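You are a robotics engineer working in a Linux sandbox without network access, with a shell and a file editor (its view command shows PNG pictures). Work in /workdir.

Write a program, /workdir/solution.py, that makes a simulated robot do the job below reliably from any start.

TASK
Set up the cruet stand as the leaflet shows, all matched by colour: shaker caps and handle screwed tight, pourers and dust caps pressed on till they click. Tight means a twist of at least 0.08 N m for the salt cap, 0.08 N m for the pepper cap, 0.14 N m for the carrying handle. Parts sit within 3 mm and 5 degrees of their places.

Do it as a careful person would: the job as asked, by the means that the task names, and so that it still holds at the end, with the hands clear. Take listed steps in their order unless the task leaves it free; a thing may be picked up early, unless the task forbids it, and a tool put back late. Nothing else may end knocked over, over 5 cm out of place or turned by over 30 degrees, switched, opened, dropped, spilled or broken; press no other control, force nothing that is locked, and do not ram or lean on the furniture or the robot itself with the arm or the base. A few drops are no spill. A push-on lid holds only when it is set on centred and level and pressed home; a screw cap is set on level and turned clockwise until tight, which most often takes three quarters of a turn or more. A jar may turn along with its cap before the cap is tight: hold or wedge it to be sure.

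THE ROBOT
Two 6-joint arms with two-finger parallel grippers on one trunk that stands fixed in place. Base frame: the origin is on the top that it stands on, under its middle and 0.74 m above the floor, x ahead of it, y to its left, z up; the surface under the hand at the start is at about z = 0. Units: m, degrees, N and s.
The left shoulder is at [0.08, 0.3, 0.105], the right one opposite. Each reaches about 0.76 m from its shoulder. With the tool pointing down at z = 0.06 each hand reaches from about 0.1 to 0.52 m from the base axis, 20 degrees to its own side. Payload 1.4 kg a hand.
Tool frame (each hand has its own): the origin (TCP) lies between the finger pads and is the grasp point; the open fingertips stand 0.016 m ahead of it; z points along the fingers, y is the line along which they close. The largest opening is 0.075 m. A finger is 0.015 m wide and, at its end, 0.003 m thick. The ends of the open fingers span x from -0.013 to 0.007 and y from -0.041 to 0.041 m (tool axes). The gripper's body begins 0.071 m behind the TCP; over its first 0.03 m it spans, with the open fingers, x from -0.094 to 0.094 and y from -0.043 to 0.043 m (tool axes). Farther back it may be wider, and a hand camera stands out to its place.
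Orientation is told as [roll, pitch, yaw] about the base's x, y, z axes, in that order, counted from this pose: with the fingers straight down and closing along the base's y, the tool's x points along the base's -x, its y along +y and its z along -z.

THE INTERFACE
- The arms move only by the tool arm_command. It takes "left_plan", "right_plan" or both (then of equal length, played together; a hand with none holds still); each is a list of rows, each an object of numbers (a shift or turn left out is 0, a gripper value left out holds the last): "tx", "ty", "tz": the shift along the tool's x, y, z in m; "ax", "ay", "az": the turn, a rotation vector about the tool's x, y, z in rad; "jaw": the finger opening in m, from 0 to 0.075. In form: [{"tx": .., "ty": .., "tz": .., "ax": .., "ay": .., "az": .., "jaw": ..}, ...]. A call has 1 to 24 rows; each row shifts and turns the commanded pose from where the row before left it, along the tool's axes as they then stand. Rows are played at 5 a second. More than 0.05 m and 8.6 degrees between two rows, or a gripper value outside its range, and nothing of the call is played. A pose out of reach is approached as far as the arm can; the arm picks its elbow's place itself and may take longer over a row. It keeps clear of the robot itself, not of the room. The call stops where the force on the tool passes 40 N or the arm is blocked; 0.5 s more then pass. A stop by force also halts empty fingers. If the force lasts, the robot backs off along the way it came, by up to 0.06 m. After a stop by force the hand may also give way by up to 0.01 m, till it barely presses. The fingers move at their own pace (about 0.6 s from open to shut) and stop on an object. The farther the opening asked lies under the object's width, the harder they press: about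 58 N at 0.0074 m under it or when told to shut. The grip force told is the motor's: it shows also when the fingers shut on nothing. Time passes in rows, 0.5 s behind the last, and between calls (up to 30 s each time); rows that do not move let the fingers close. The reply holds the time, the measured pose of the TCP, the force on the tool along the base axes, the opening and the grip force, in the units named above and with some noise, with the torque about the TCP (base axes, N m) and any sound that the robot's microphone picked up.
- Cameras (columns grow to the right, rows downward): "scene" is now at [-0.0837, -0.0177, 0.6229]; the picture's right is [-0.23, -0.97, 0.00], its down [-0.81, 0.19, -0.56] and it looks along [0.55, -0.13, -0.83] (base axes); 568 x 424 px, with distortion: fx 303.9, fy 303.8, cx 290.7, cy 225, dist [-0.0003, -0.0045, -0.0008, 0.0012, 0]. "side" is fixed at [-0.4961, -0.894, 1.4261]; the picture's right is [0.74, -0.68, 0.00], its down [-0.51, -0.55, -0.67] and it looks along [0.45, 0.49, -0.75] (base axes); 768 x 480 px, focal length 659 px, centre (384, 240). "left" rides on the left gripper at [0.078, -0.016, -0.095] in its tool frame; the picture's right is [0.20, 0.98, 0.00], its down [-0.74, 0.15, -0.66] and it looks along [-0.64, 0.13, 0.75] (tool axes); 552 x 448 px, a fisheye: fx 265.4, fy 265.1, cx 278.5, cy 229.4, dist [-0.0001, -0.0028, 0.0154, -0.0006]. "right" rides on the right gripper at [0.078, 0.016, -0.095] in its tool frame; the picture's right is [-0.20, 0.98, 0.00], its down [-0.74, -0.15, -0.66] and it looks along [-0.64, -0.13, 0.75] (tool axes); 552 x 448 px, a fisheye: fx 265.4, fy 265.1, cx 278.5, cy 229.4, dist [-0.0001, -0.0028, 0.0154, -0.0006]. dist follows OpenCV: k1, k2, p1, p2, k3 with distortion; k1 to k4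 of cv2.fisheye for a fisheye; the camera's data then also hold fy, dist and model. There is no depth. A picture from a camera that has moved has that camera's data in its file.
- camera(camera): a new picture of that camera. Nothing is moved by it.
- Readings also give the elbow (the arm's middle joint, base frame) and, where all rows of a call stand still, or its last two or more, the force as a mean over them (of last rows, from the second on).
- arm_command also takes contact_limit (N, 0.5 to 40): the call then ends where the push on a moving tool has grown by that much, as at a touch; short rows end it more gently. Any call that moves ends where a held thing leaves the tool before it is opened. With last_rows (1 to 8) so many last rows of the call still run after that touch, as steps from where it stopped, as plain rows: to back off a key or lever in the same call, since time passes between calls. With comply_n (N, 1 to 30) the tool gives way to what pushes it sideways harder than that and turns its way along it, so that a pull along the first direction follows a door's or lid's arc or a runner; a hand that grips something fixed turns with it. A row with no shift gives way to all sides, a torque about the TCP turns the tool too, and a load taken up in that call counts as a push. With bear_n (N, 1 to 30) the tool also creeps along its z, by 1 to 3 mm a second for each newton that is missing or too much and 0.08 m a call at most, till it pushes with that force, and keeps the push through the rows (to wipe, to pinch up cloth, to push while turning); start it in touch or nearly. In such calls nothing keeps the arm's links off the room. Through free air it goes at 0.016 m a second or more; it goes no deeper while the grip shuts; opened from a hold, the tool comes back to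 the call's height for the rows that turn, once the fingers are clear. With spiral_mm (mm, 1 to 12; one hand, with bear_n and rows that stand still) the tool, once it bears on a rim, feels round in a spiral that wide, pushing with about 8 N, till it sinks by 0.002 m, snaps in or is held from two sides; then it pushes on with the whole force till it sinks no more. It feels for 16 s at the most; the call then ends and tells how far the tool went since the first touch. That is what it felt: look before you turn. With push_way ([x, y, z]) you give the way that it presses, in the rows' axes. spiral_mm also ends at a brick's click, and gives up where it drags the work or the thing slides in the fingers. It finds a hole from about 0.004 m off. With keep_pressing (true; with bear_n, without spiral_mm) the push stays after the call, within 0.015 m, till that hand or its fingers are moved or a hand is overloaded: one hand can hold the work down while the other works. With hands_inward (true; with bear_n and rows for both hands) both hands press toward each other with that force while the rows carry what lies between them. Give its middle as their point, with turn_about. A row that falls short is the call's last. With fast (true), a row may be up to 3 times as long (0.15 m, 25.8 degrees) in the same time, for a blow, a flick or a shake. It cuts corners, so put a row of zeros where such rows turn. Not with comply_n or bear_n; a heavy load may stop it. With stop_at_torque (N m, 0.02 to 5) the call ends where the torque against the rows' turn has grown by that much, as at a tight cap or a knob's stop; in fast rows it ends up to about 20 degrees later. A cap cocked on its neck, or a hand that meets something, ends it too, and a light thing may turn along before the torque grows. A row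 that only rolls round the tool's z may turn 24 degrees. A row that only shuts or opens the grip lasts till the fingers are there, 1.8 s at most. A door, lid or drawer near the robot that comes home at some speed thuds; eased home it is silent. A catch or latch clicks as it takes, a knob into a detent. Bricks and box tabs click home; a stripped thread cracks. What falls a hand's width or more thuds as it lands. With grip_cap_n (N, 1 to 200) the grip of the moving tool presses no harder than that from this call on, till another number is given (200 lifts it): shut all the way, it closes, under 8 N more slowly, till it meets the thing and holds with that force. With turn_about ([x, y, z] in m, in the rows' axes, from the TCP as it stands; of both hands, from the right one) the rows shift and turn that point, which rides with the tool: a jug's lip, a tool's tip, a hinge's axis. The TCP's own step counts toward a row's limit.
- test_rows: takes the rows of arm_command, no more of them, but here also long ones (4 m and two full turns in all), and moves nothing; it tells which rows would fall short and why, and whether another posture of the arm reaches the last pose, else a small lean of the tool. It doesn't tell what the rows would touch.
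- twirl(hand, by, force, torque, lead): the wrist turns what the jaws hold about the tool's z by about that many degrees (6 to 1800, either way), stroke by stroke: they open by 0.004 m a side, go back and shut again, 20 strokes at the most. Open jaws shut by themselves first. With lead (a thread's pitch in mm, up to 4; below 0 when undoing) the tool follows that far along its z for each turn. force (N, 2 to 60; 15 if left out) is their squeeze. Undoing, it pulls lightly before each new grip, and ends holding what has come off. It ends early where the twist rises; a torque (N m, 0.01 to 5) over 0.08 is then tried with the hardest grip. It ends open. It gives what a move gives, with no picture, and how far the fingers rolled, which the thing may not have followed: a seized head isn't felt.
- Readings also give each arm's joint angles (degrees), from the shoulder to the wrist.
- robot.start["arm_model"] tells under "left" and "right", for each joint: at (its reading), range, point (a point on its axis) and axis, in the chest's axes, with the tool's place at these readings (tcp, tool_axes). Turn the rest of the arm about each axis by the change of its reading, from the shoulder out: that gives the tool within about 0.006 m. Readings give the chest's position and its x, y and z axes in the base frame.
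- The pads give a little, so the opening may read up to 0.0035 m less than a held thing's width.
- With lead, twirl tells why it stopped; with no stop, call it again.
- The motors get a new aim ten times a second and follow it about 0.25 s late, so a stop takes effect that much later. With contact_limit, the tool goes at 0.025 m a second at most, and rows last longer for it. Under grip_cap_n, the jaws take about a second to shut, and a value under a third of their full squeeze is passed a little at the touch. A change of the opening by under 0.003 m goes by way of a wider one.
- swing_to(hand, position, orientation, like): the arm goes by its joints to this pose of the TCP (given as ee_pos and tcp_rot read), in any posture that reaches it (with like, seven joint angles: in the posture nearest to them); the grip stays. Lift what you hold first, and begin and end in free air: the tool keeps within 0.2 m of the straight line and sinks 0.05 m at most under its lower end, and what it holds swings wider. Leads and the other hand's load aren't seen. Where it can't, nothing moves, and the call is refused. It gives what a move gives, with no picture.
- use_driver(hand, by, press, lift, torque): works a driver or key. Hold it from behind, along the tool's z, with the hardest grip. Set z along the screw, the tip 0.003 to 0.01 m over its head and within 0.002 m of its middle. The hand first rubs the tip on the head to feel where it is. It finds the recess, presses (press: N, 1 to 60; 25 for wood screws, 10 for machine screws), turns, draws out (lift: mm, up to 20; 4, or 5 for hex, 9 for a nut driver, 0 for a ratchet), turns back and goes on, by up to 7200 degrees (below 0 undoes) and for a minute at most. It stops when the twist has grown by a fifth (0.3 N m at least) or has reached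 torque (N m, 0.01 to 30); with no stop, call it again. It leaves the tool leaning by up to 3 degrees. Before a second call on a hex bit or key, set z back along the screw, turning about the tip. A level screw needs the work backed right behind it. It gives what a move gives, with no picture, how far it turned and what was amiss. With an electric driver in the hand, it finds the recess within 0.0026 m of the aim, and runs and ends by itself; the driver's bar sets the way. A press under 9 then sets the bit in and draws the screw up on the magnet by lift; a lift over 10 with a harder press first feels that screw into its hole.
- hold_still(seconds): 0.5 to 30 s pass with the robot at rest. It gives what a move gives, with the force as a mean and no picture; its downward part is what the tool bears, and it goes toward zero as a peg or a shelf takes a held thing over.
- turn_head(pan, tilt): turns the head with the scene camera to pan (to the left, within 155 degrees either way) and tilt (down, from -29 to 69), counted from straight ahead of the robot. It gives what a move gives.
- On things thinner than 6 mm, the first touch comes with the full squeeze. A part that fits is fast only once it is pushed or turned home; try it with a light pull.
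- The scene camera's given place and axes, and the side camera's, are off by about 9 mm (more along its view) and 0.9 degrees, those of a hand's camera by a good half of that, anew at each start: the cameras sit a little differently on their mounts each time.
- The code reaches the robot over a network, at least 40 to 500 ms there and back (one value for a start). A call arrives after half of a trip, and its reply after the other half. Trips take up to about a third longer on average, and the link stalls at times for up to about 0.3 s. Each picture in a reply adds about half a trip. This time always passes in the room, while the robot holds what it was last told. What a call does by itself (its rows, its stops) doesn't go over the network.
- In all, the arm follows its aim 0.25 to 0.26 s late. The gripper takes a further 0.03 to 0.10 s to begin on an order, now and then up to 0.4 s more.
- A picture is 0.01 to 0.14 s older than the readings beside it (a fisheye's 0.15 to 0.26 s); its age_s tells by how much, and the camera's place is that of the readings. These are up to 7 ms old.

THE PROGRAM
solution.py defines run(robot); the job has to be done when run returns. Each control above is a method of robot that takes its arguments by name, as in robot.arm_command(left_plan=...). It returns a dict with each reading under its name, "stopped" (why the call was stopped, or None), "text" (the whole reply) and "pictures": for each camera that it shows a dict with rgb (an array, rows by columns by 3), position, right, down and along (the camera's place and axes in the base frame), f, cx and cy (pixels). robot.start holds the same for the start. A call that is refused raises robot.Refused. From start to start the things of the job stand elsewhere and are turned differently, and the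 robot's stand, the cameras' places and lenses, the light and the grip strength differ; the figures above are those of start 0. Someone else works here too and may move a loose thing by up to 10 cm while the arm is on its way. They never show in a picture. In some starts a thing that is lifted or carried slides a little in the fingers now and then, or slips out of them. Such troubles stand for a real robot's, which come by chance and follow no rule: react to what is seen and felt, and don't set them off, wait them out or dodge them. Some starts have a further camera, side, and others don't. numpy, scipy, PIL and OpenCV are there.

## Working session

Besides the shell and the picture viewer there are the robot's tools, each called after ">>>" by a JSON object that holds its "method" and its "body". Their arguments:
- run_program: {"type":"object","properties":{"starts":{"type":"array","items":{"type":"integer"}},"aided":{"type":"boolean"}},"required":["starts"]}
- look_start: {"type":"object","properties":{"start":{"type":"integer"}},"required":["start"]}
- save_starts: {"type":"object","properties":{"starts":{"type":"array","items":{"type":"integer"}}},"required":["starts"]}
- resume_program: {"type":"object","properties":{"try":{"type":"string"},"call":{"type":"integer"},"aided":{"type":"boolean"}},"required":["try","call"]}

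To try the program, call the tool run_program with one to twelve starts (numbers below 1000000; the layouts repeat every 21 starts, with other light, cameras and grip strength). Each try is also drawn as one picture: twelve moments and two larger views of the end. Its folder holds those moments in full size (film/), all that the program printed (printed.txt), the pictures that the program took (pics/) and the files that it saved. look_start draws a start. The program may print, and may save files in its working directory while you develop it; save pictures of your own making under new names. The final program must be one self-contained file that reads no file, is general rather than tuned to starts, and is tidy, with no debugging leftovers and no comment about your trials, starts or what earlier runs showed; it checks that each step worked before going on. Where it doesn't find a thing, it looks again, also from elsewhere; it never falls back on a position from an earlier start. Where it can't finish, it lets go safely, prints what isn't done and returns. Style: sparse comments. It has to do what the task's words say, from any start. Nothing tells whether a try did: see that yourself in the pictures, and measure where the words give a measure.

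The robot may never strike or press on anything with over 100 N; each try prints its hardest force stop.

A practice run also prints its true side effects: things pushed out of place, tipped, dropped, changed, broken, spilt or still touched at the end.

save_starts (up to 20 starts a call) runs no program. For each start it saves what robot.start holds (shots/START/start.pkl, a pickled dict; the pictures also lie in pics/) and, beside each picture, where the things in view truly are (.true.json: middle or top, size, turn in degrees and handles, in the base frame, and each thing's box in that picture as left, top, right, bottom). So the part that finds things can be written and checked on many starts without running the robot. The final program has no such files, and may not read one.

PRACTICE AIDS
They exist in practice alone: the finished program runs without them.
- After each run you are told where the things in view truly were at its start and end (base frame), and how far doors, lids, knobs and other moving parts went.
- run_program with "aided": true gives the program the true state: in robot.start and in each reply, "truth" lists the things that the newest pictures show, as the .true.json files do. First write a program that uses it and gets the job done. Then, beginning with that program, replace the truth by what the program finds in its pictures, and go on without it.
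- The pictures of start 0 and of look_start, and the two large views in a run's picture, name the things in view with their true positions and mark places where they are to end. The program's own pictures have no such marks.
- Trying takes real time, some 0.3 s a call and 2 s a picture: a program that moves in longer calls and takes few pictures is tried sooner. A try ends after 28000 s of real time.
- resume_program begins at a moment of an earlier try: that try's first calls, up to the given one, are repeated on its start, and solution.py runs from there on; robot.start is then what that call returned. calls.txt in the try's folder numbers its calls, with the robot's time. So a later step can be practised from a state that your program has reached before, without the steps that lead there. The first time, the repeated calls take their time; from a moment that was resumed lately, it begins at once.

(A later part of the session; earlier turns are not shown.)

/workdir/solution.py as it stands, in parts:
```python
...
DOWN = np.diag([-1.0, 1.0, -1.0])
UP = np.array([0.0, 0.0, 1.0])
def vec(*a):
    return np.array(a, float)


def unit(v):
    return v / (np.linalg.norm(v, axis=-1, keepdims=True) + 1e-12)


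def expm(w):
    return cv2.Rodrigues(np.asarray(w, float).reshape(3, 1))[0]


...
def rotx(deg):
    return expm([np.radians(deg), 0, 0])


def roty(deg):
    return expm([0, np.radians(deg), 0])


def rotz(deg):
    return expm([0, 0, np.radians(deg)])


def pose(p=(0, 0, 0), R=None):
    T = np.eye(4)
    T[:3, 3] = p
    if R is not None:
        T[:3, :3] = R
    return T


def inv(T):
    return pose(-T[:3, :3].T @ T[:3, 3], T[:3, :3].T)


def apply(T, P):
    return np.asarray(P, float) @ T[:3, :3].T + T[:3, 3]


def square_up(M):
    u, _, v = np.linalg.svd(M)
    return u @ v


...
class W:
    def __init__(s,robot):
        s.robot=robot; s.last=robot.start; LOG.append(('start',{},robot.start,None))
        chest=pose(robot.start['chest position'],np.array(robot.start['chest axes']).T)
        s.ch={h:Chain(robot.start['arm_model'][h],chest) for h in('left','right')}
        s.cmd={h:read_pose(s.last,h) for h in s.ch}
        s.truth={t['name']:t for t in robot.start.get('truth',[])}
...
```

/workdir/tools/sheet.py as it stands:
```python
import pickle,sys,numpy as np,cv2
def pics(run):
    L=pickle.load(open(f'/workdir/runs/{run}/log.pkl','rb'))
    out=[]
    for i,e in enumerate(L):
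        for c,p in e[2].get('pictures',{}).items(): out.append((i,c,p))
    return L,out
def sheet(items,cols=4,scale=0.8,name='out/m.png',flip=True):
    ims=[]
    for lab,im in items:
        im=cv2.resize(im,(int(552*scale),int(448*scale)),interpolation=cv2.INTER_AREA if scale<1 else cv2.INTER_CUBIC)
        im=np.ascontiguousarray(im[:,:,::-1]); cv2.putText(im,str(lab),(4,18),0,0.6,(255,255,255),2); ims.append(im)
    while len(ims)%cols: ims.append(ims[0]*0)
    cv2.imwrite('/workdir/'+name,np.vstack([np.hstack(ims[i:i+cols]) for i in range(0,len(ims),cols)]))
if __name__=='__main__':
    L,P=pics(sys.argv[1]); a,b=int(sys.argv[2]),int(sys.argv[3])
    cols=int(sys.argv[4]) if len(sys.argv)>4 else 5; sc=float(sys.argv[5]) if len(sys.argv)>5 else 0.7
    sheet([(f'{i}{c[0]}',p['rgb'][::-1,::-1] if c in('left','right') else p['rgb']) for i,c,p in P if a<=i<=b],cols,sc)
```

View /workdir/out/m1.png

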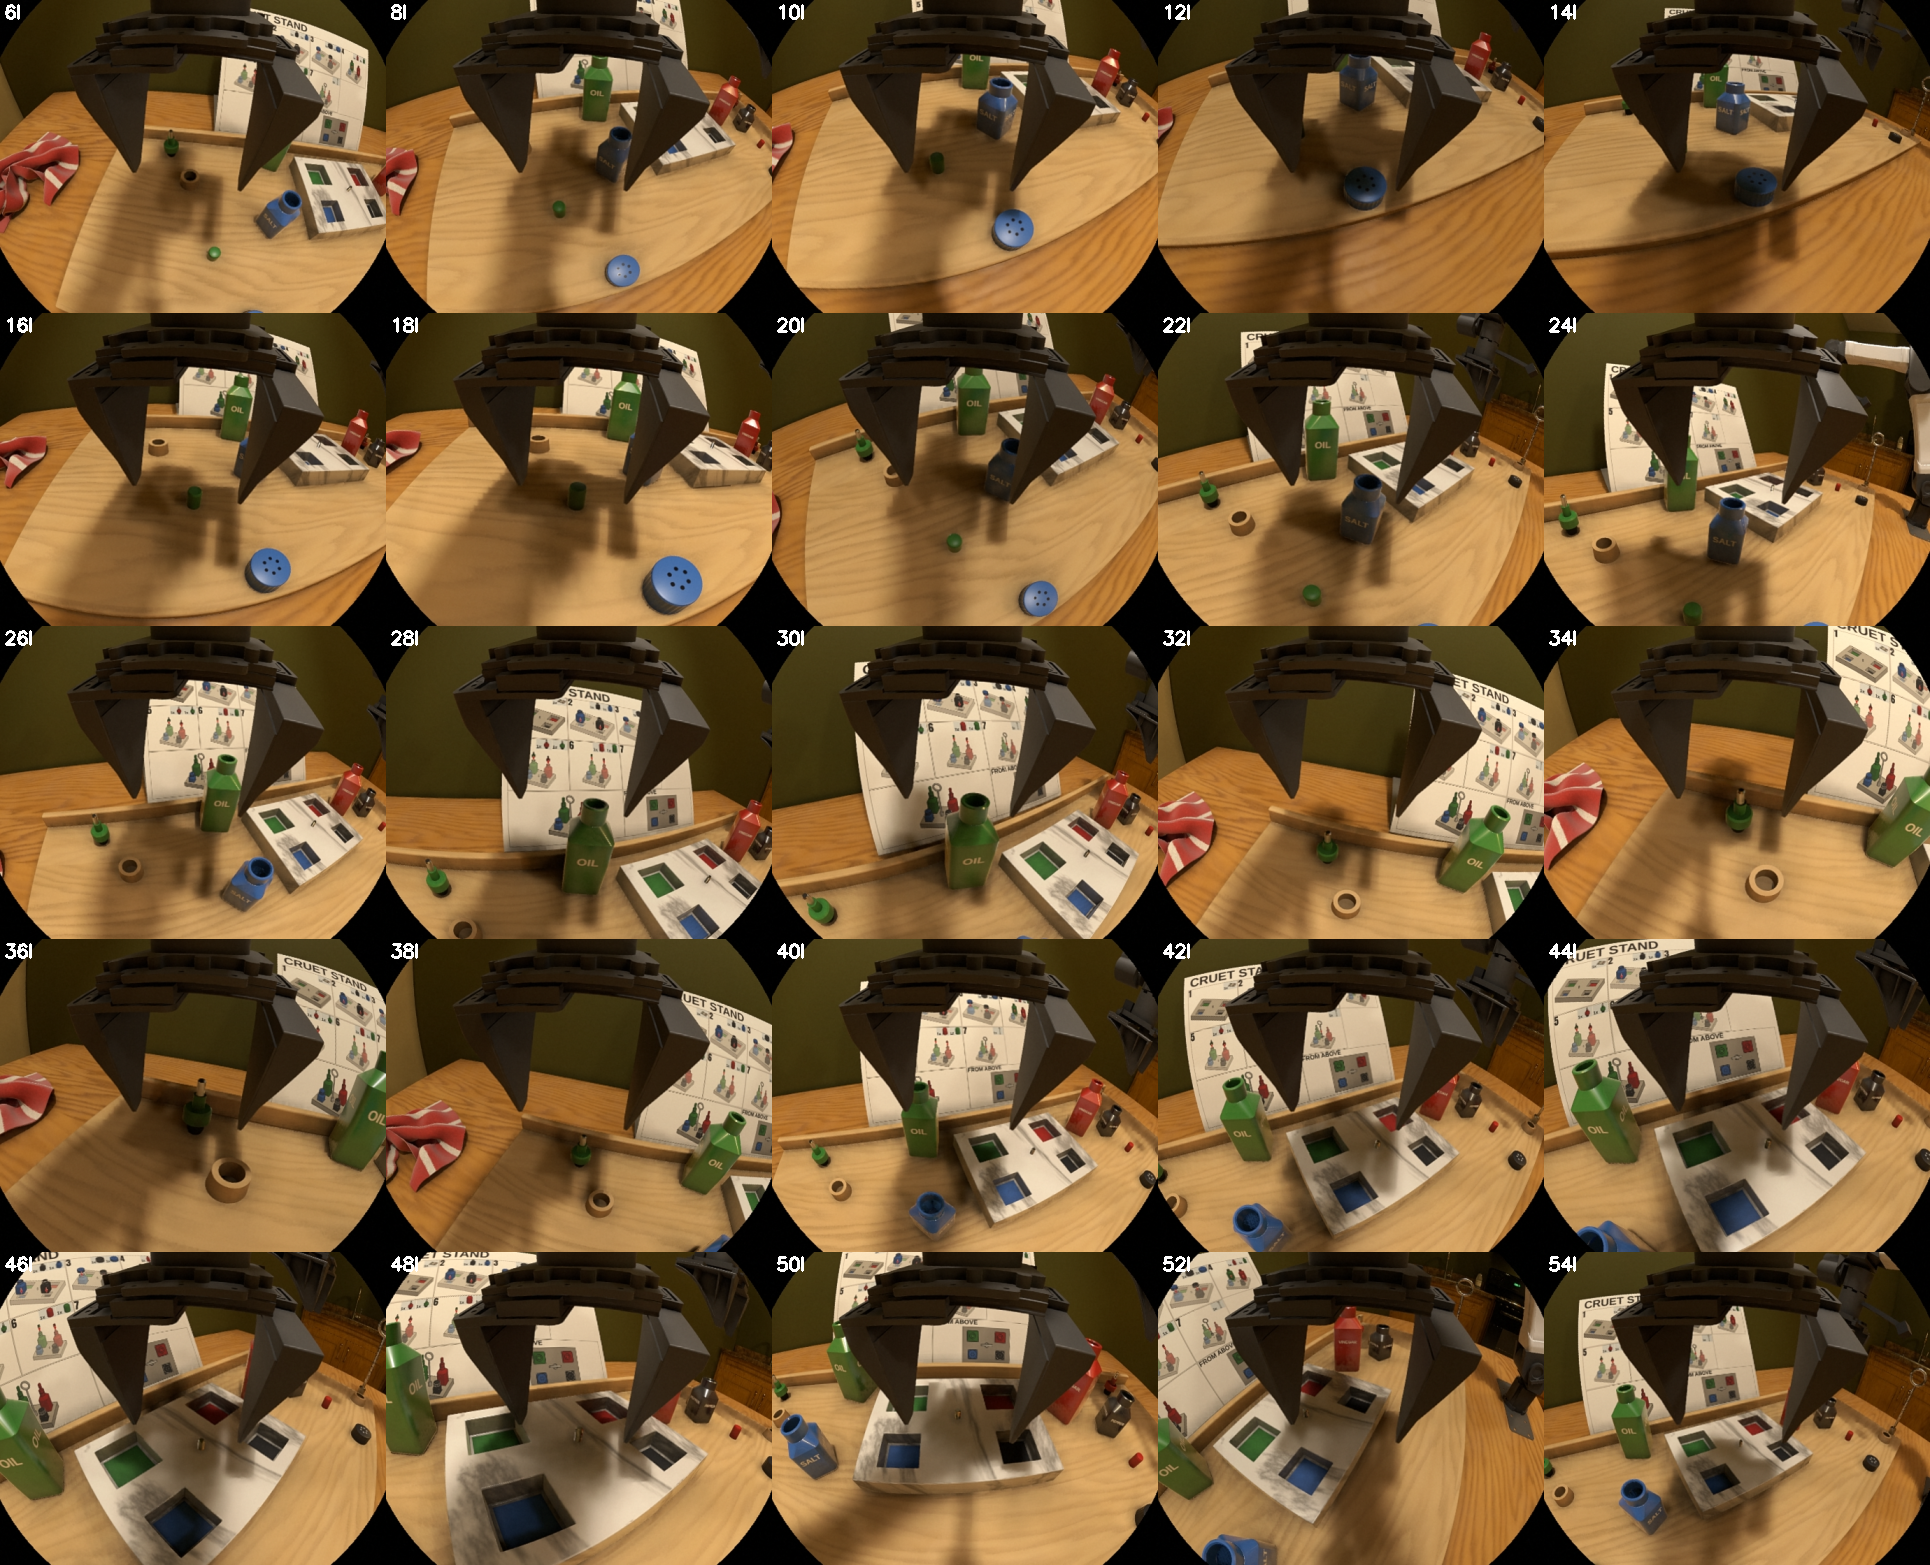

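View /workdir/out/m.png

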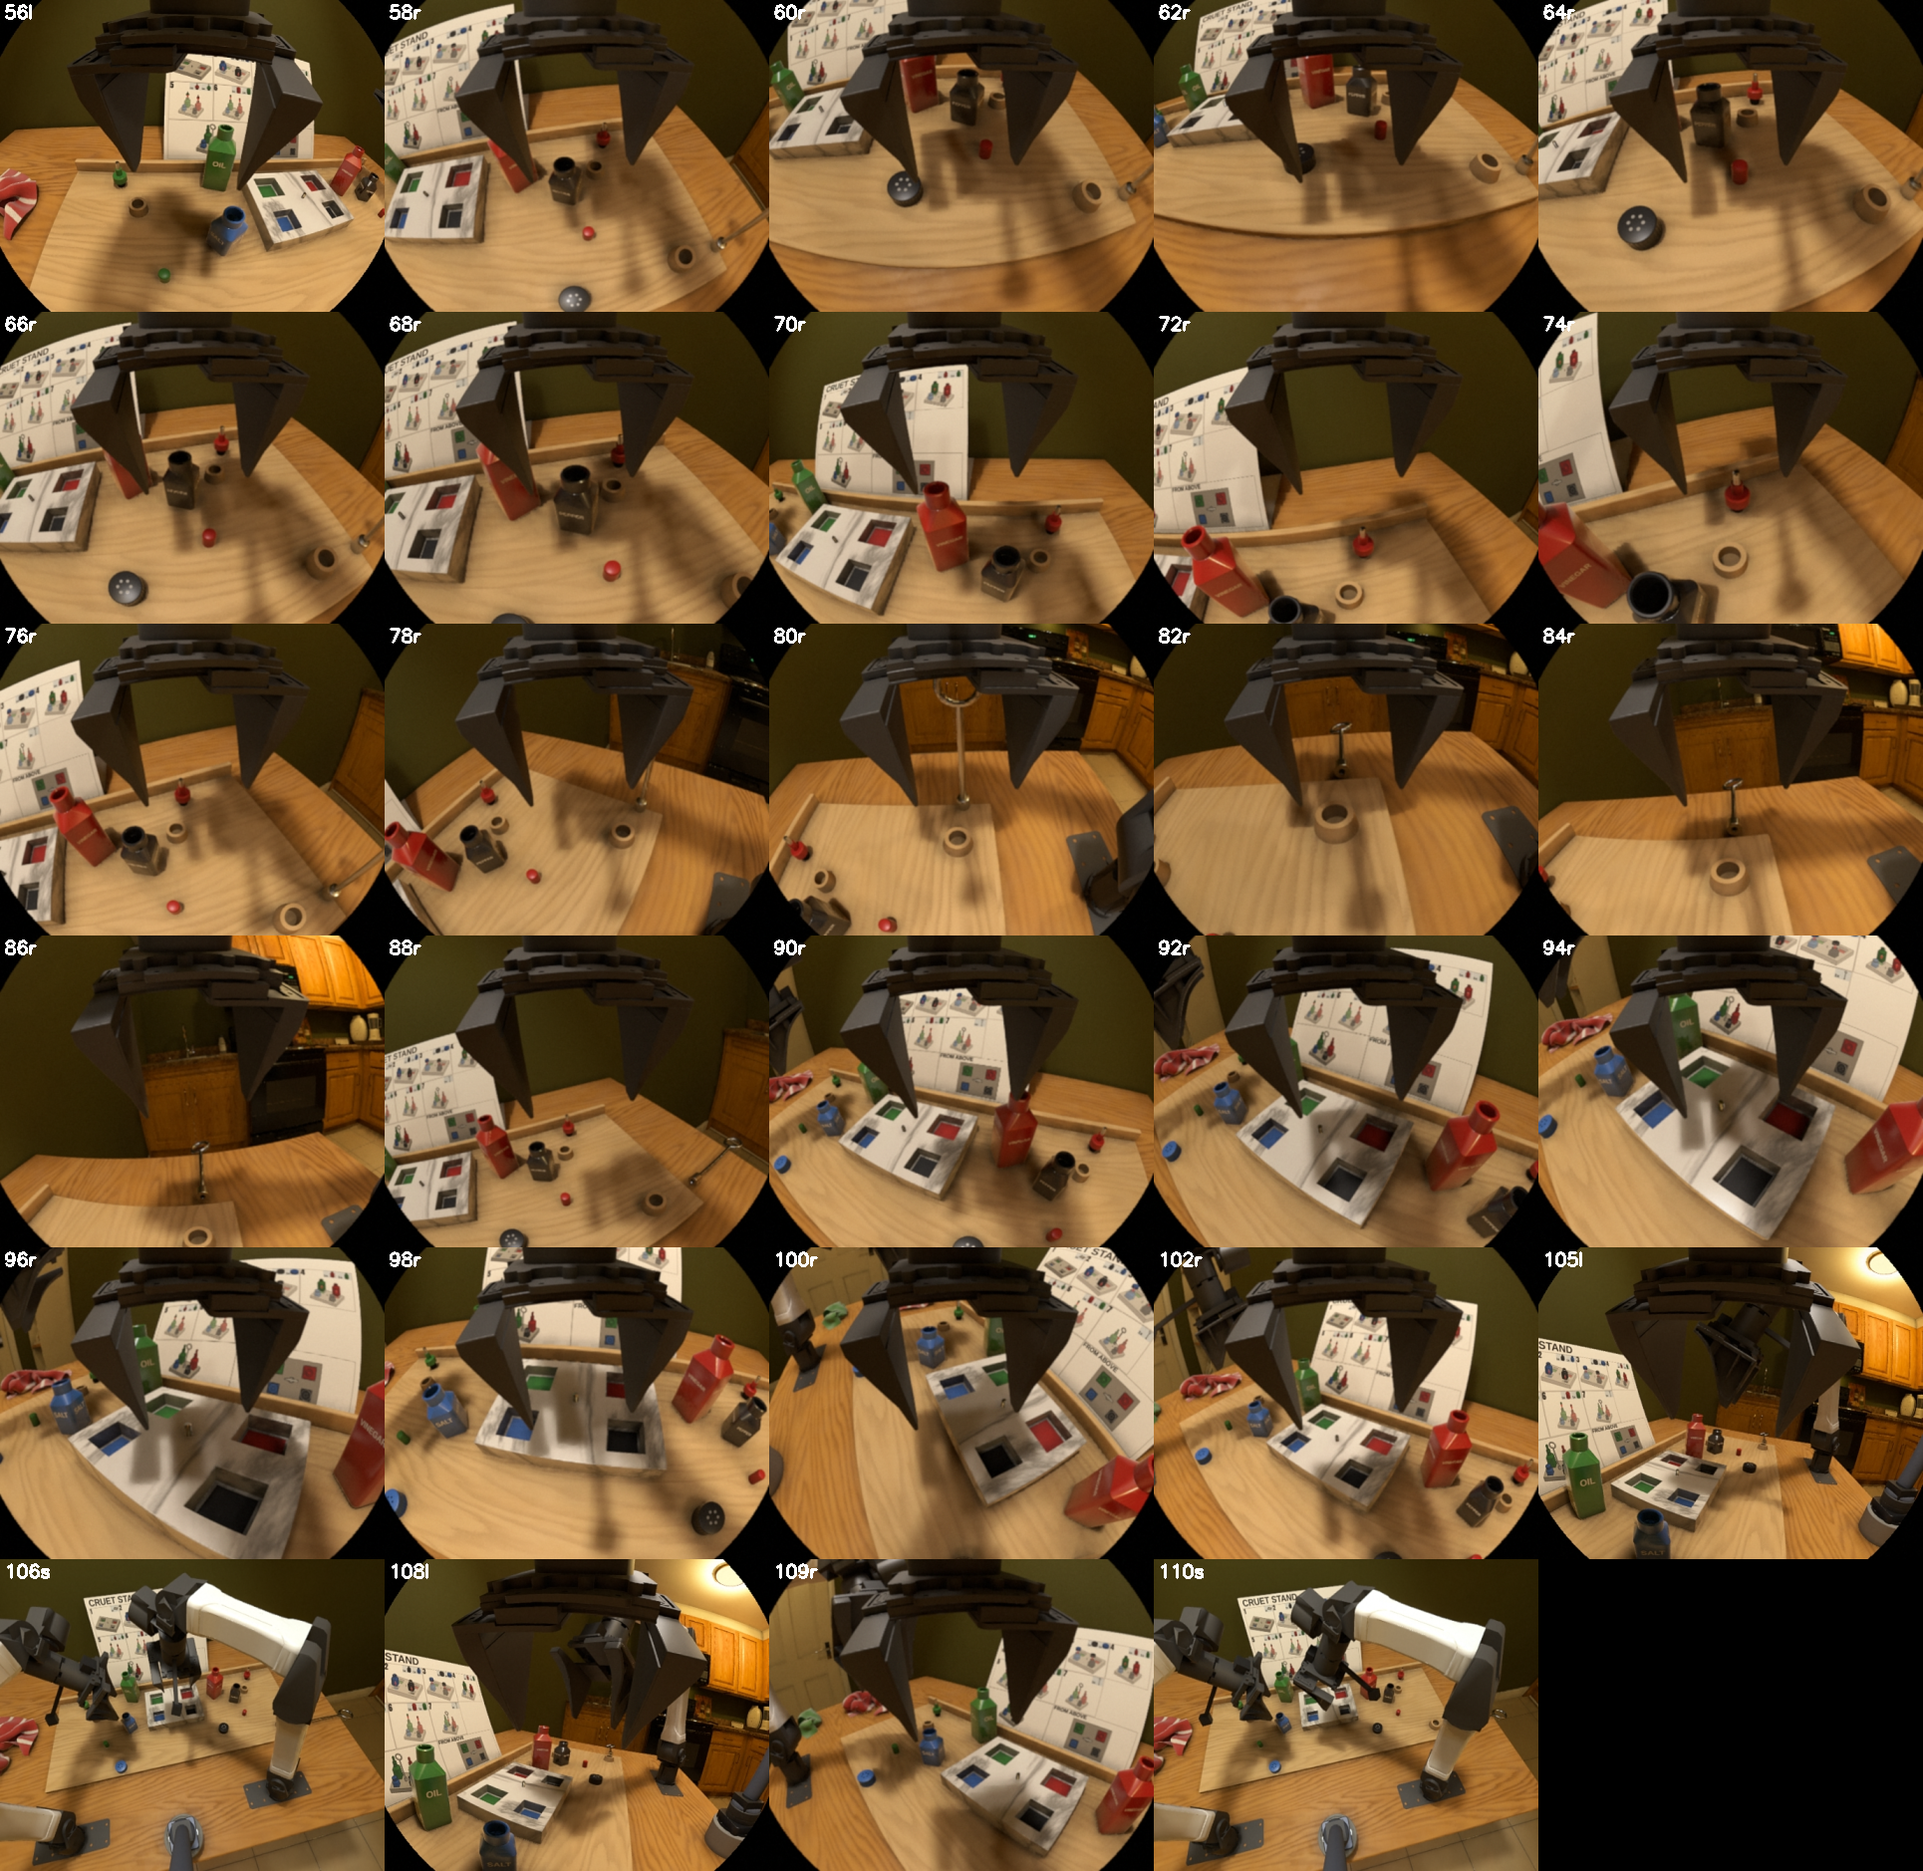

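```bash
cd /workdir; cat > tools/crop.py <<'E'
import sys; sys.path.insert(0,'/workdir/tools')
from sheet import *
def crops(run,specs,cols=4,size=440,gamma=0.7,name='out/m.png'):
    L,P=pics(run); D={(i):p for i,c,p in P}; ims=[]
    for i,x,y,r in specs:
        im=D[i]['rgb'][::-1,::-1] if D[i].get('model')=='fisheye' else D[i]['rgb']
        im=cv2.getRectSubPix(np.ascontiguousarray(im),(2*r,2*r),(x-.5,y-.5))
        im=cv2.resize(im,(size,size),interpolation=cv2.INTER_CUBIC)
        im=(255*(im/255.)**gamma).astype(np.uint8)[:,:,::-1].copy(); cv2.putText(im,str(i),(4,18),0,0.6,(255,255,255),2); ims.append(im)
    while len(ims)%cols: ims.append(ims[0]*0)
    cv2.imwrite('/workdir/'+name,np.vstack([np.hstack(ims[i:i+cols]) for i in range(0,len(ims),cols)]))
if __name__=='__main__':
    crops('004_start0',[(34,278,265,45),(36,283,240,50),(74,284,258,45),(18,272,265,30),(12,295,268,45),(18,410,385,55),(24,262,313,55),(28,290,318,80),(80,272,100,45),(80,277,245,30),(88,490,330,55),(84,280,245,50),(46,260,385,70),(48,275,262,35),(48,155,262,60),(94,310,355,70)])
E
python3 tools/crop.py
```

```text
(no output)
```

View /workdir/out/m.png

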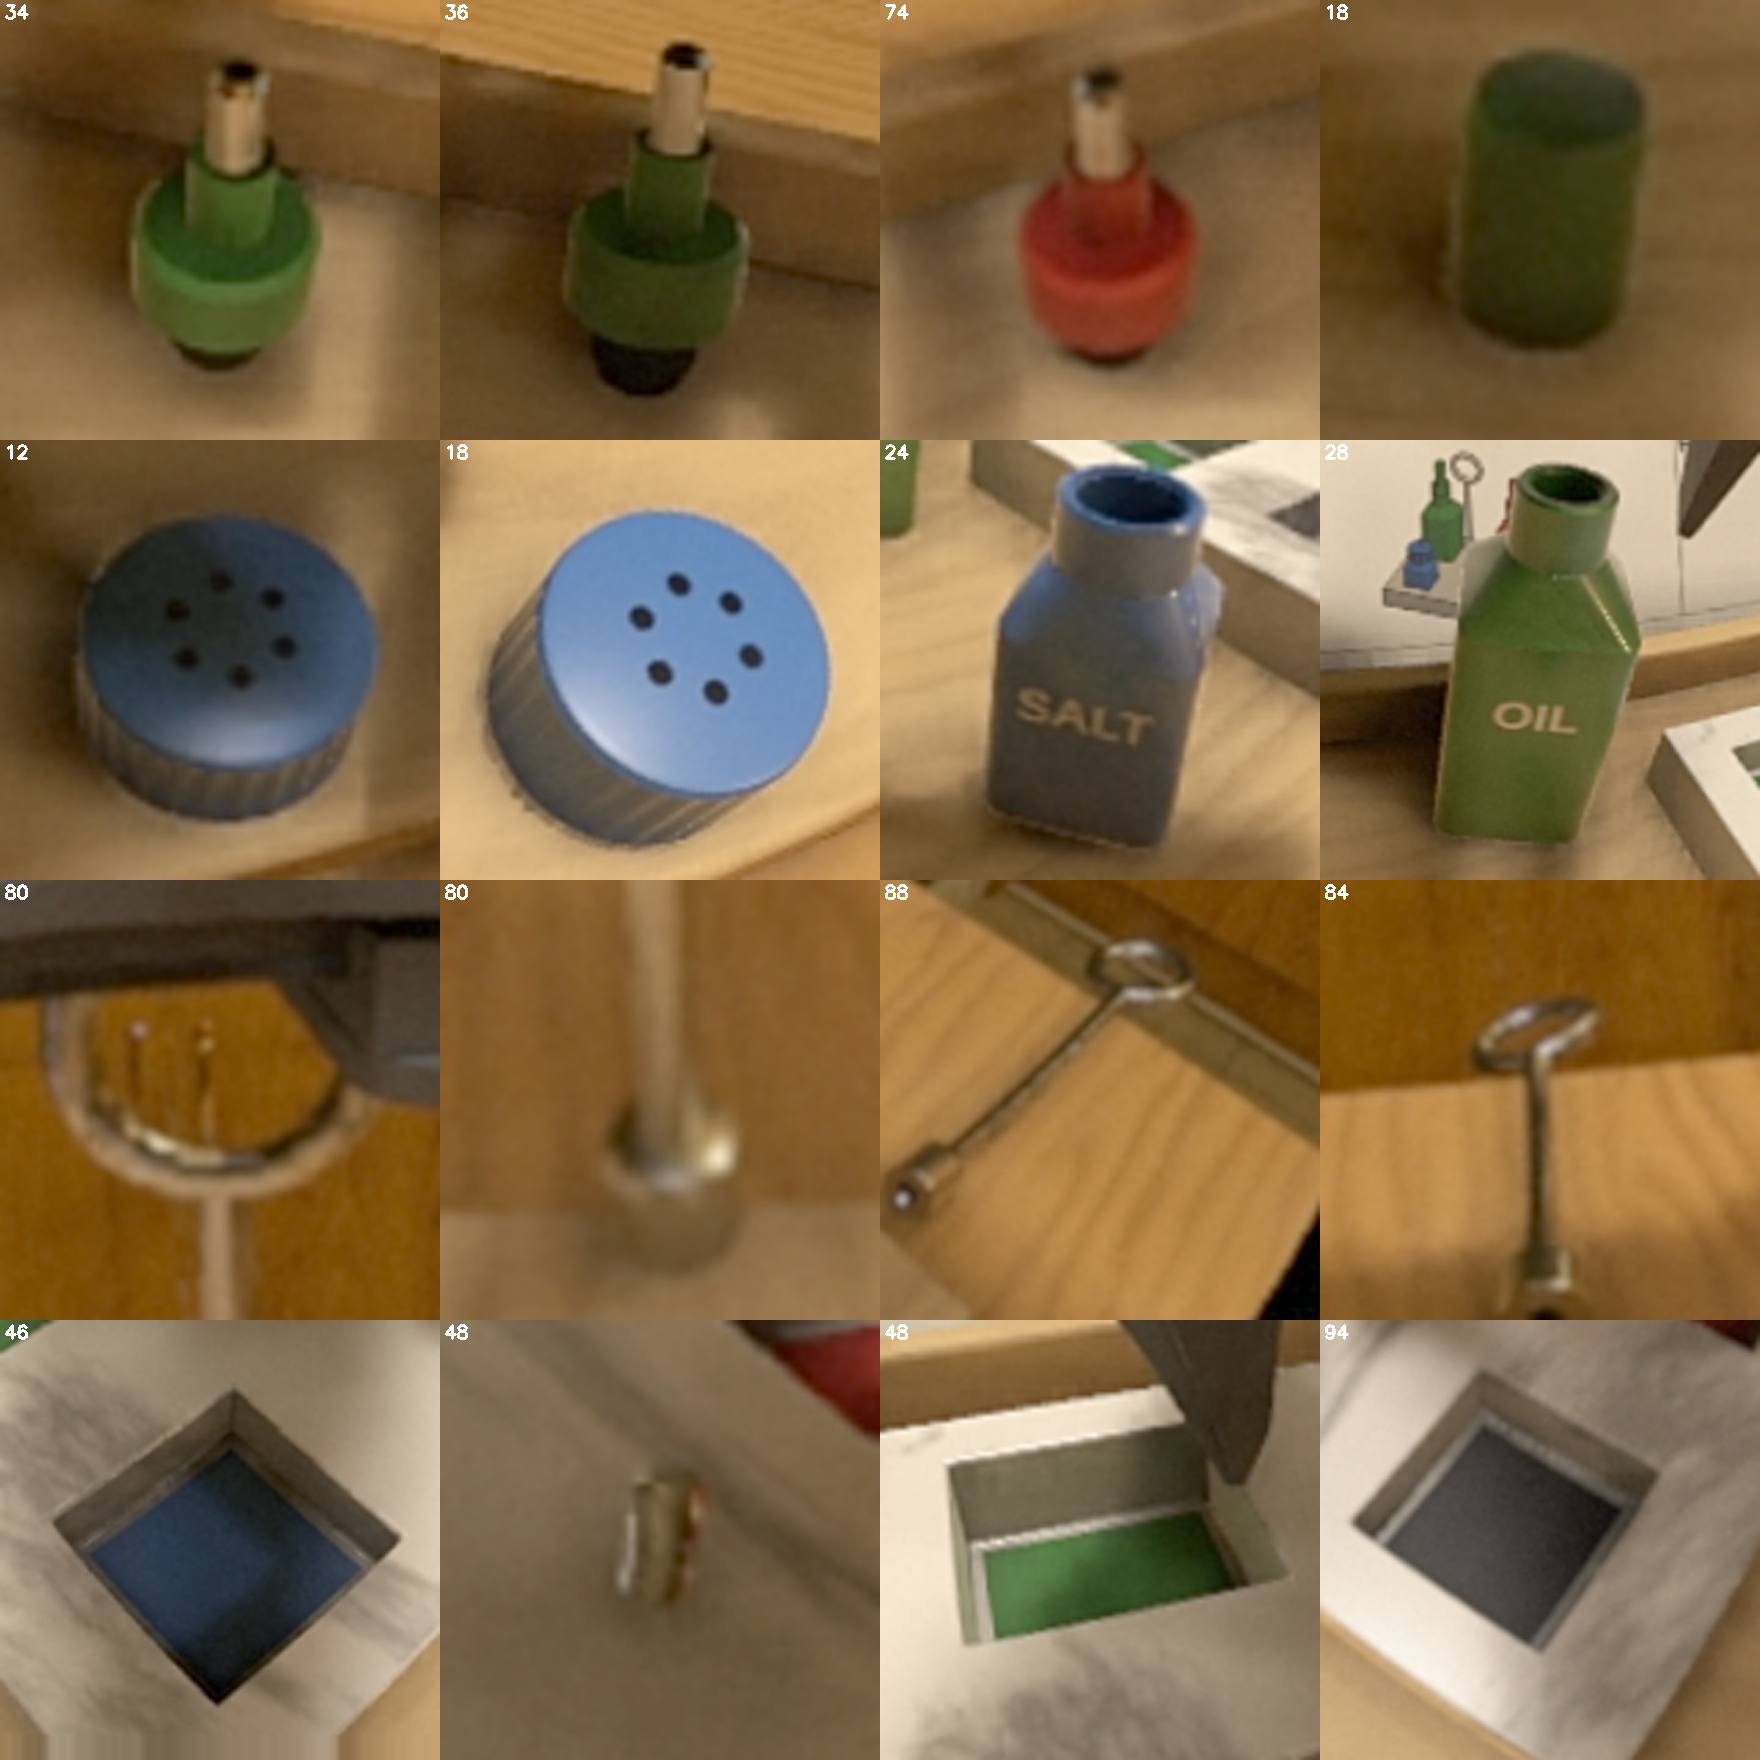

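```bash
cd /workdir
cat > src/vision.py <<'E'
from scipy.spatial import ConvexHull


class Picture:
    def __init__(self, data):
        self.rgb = np.ascontiguousarray(data['rgb'][:, :, :3]).astype(np.float32)
        self.smooth = cv2.GaussianBlur(self.rgb, (0, 0), 0.7)
        self.size = vec(self.rgb.shape[1], self.rgb.shape[0])
        self.focal = vec(data['f'], data.get('fy', data['f']))
        self.centre = vec(data['cx'], data['cy']) - 0.5
        self.dist = np.r_[data.get('dist', []), np.zeros(5)][:5]
        self.fisheye = data.get('model') == 'fisheye'
        self.given = pose(data['position'], square_up(np.array([data['right'], data['down'], data['along']]).T))

    def project(self, P):
        x, y, z, d = P[..., 0], P[..., 1], P[..., 2], self.dist
        if self.fisheye:
            r = np.hypot(x, y) + 1e-12
            t = np.arctan2(r, z)
            s = np.minimum(t * t, 2.0)
            k = t * (1 + s * (d[0] + s * (d[1] + s * (d[2] + s * d[3])))) / r
            a, b = x * k, y * k
        else:
            z = np.maximum(z, 1e-4)
            x, y = x / z, y / z
            s = np.minimum(x * x + y * y, 4.0)
            k = 1 + s * (d[0] + s * (d[1] + s * d[4]))
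            a = x * k + 2 * d[2] * x * y + d[3] * (s + 2 * x * x)
            b = y * k + d[2] * (s + 2 * y * y) + 2 * d[3] * x * y
        return np.stack([a, b], -1) * self.focal + self.centre

    def rays(self, uv):
        goal = (np.asarray(uv, float) - self.centre) / self.focal
        m = goal.copy()
        for _ in range(6):
            r = np.linalg.norm(m, axis=-1, keepdims=True) + 1e-12
            P = np.concatenate([m * np.sin(r) / r, np.cos(r)] if self.fisheye else [m, np.ones_like(r)], -1)
            m = m + goal - (self.project(P) - self.centre) / self.focal
        return unit(P)

    def covers(self, uv, margin=4):
        ok = np.all((uv > margin) & (uv < self.size - 1 - margin), -1)
        if self.fisheye:
            ok &= np.linalg.norm(uv - self.centre, axis=-1) < 1.06 * self.focal[0] - margin
        return ok

    def sample(self, uv, image=None):
        m = uv.reshape(len(uv), -1, 2).astype(np.float32)
        out = cv2.remap(self.smooth if image is None else image, m, None, cv2.INTER_LINEAR, borderMode=cv2.BORDER_REPLICATE)
        return out.reshape(uv.shape[:-1] + out.shape[2:])


def circle(r, z, n=32):
    a = np.arange(n) * 2 * np.pi / n
    return np.c_[r * np.cos(a), r * np.sin(a), np.full(n, z)]


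def rectangle(hx, hy, z, at=(0, 0), corner=0.0):
    out = []
    for k, (sx, sy) in enumerate(((1, 1), (-1, 1), (-1, -1), (1, -1))):
        for a in np.radians(90 * k + np.linspace(0, 90, 4 if corner else 1)):
            out.append([at[0] + sx * (hx - corner) + corner * np.cos(a), at[1] + sy * (hy - corner) + corner * np.sin(a), z])
    return np.array(out)


class Shape:
    """Convex solids, which give outlines and hide what lies behind them, and lines drawn on them."""

    def __init__(self):
        self.solids, self.edges, self.corners = [], np.zeros((0, 14)), np.zeros((0, 3))

    def solid(self, *rings, weight=1.0, crease=0.0):
        P = np.vstack(rings)
        hull = ConvexHull(P)
        self.solids.append((np.unique(hull.equations.round(7), axis=0), P.mean(0), np.linalg.norm(P - P.mean(0), axis=1).max()))
        self.corners = np.vstack([self.corners, P[hull.vertices]])
        rows = []
        for i, face in enumerate(hull.simplices):
            for k, j in enumerate(hull.neighbors[i]):
                a, b = hull.equations[i, :3], hull.equations[j, :3]
                if i < j and a @ b < 0.99999 and weight:
                    rows.append(np.r_[P[face[k - 1]], P[face[k - 2]], a, b, weight, crease * (a @ b < 0.75)])
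        self.edges = np.vstack([self.edges] + rows)
        return self

    def lines(self, P, facing=UP, weight=1.0, closed=True):
        Q = np.roll(P, -1, 0)
        rows = [np.r_[a, b, facing, facing, 0, weight] for a, b in zip(P, Q)]
        self.edges = np.vstack([self.edges] + (rows if closed else rows[:-1]))
        return self

    def outline(self, eye, step):
        """Points on the edges that show from eye, with their directions and weights."""
        E = self.edges
        view = unit(eye - (E[:, :3] + E[:, 3:6]) / 2)
        f1, f2 = np.sum(view * E[:, 6:9], 1), np.sum(view * E[:, 9:12], 1)
        w = np.where(f1 * f2 < 0, E[:, 12], np.where(np.minimum(f1, f2) > 0.12, E[:, 13], 0))
        E, w, view = E[w > 0], w[w > 0], view[w > 0]
        d = E[:, 3:6] - E[:, :3]
        ends = np.cumsum(np.linalg.norm(np.cross(d, view), axis=1))
        if not len(ends):
            return np.zeros((0, 3)), np.zeros((0, 3)), np.zeros(0)
        s = np.arange(step / 2, ends[-1], step)
        i = np.searchsorted(ends, s)
        starts = np.r_[0, ends[:-1]]
        P = E[i, :3] + d[i] * ((s - starts[i]) / (ends[i] - starts[i]))[:, None]
        keep = ~self.hides(eye, P, -0.00025)
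        return P[keep], unit(d[i])[keep], w[i][keep]

    def hides(self, eye, P, grow=0.0):
        hidden = np.zeros(len(P), bool)
        D = P - eye
        length = np.linalg.norm(D, axis=1)
        for planes, middle, radius in self.solids:
            t = np.clip(D @ (middle - eye) / length ** 2, 0, 1)
            near = np.flatnonzero((np.linalg.norm(eye + D * t[:, None] - middle, axis=1) < radius + max(grow, 0)) & ~hidden)
            if len(near):
                rate = D[near] @ planes[:, :3].T
                t = (grow - planes[:, :3] @ eye - planes[:, 3]) / np.where(np.abs(rate) < 1e-12, 1e-12, rate)
                enter = np.maximum(np.where(rate < 0, t, -np.inf).max(1), 0)
                hidden[near] = enter < np.minimum(np.where(rate >= 0, t, np.inf).min(1), 1)
        return hidden


def image_normals(picture, P, D):
    uv = picture.project(P)
    t = unit(picture.project(P + 1e-4 * D) - uv)
    return uv, np.stack([-t[..., 1], t[..., 0]], -1)


def edge_profile(picture, uv, n, reach):
    """Colour gradient along each normal, in half-pixel steps from -reach to reach."""
    s = np.arange(-2 * reach - 1, 2 * reach + 2) / 2
    line = uv[:, None] + n[:, None] * s[None, :, None]
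    t = np.stack([n[:, 1], -n[:, 0]], -1)[:, None]
    c = (picture.sample(line) + picture.sample(line + t) + picture.sample(line - t)) / 3
    g = (c[:, 2:] - c[:, :-2]) / np.sqrt(c[:, 1:-1].mean(-1, keepdims=True) / 100 + 0.25)
    return s[1:-1], np.sqrt(np.mean(g * g, -1))


def edge_peaks(picture, uv, n, reach, count=4):
    """Offsets and strengths of the strongest edges along each normal."""
    s, g = edge_profile(picture, uv, n, reach)
    a, b, c = g[:, :-2], g[:, 1:-1], g[:, 2:]
    strength = np.where((b > a) & (b >= c), b, 0)
    offset = s[1:-1] + 0.25 * (a - c) / np.minimum(a - 2 * b + c, -1e-6)
    best = np.argsort(-strength, 1)[:, :count]
    return np.take_along_axis(offset, best, 1), np.take_along_axis(strength, best, 1)
E
cat > tools/lib.py <<'E'
import sys,pickle,json
for f in('geo','vision'): exec(open(f'/workdir/src/{f}.py').read())
from scipy.optimize import least_squares
np.set_printoptions(suppress=True,linewidth=200,precision=3)
def read_pose(r,h):
    a=r[h+'_tcp_rot']
    return pose(r[h+'_ee_pos'],rotz(a[2])@roty(a[1])@rotx(a[0])@DOWN)
def twist(x): return pose(x[:3],expm(x[3:6]))
def load(run): return pickle.load(open(f'/workdir/runs/{run}/log.pkl','rb'))
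def draw(pic,sets,scale=3,box=None,flip=None):
    im=pic.rgb[:,:,::-1]; im=(255*(im/255)**0.75).astype(np.uint8)
    im=cv2.resize(im,None,fx=scale,fy=scale,interpolation=cv2.INTER_CUBIC)
    for uv,col in sets:
        for p in uv:
            if np.all(np.abs(p)<5000): cv2.circle(im,(int((p[0]+.5)*scale*16-8),int((p[1]+.5)*scale*16-8)),14,col,-1,cv2.LINE_AA,4)
    if box is not None:
        b=[int(max(0,v*scale)) for v in box]; im=im[b[1]:b[3],b[0]:b[2]]
    return im[::-1,::-1].copy() if (pic.fisheye if flip is None else flip) else im
def tile(ims,cols,size=None,name='out/m.png'):
    if size: ims=[cv2.resize(i,size,interpolation=cv2.INTER_AREA) for i in ims]
    ims=list(ims)
    while len(ims)%cols: ims.append(ims[0]*0)
    cv2.imwrite('/workdir/'+name,np.vstack([np.hstack(ims[i:i+cols]) for i in range(0,len(ims),cols)]))
E
cat > tools/b1.py <<'E'
exec(open('/workdir/tools/lib.py').read())
L=load('004_start0')
ims=[]
for i in (42,50,92,98):
    c,d=list(L[i][2]['pictures'].items())[0]; pic=Picture(d)
    # orthophoto at z=0.04
    g=np.mgrid[0.12:-0.12:480j,0.15:-0.15:600j]; P=np.stack([g[0]+0.407,g[1]-0.038,g[0]*0+0.04],-1)
    im=pic.sample(pic.project(apply(inv(pic.given),P)),pic.rgb)[:,:,::-1].astype(np.uint8).copy()
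    cv2.rectangle(im,(100,90),(500,390),(255,0,255),1)
    ims.append(im)
tile(ims,2)
E
python3 tools/b1.py
```

```text
(no output)
```

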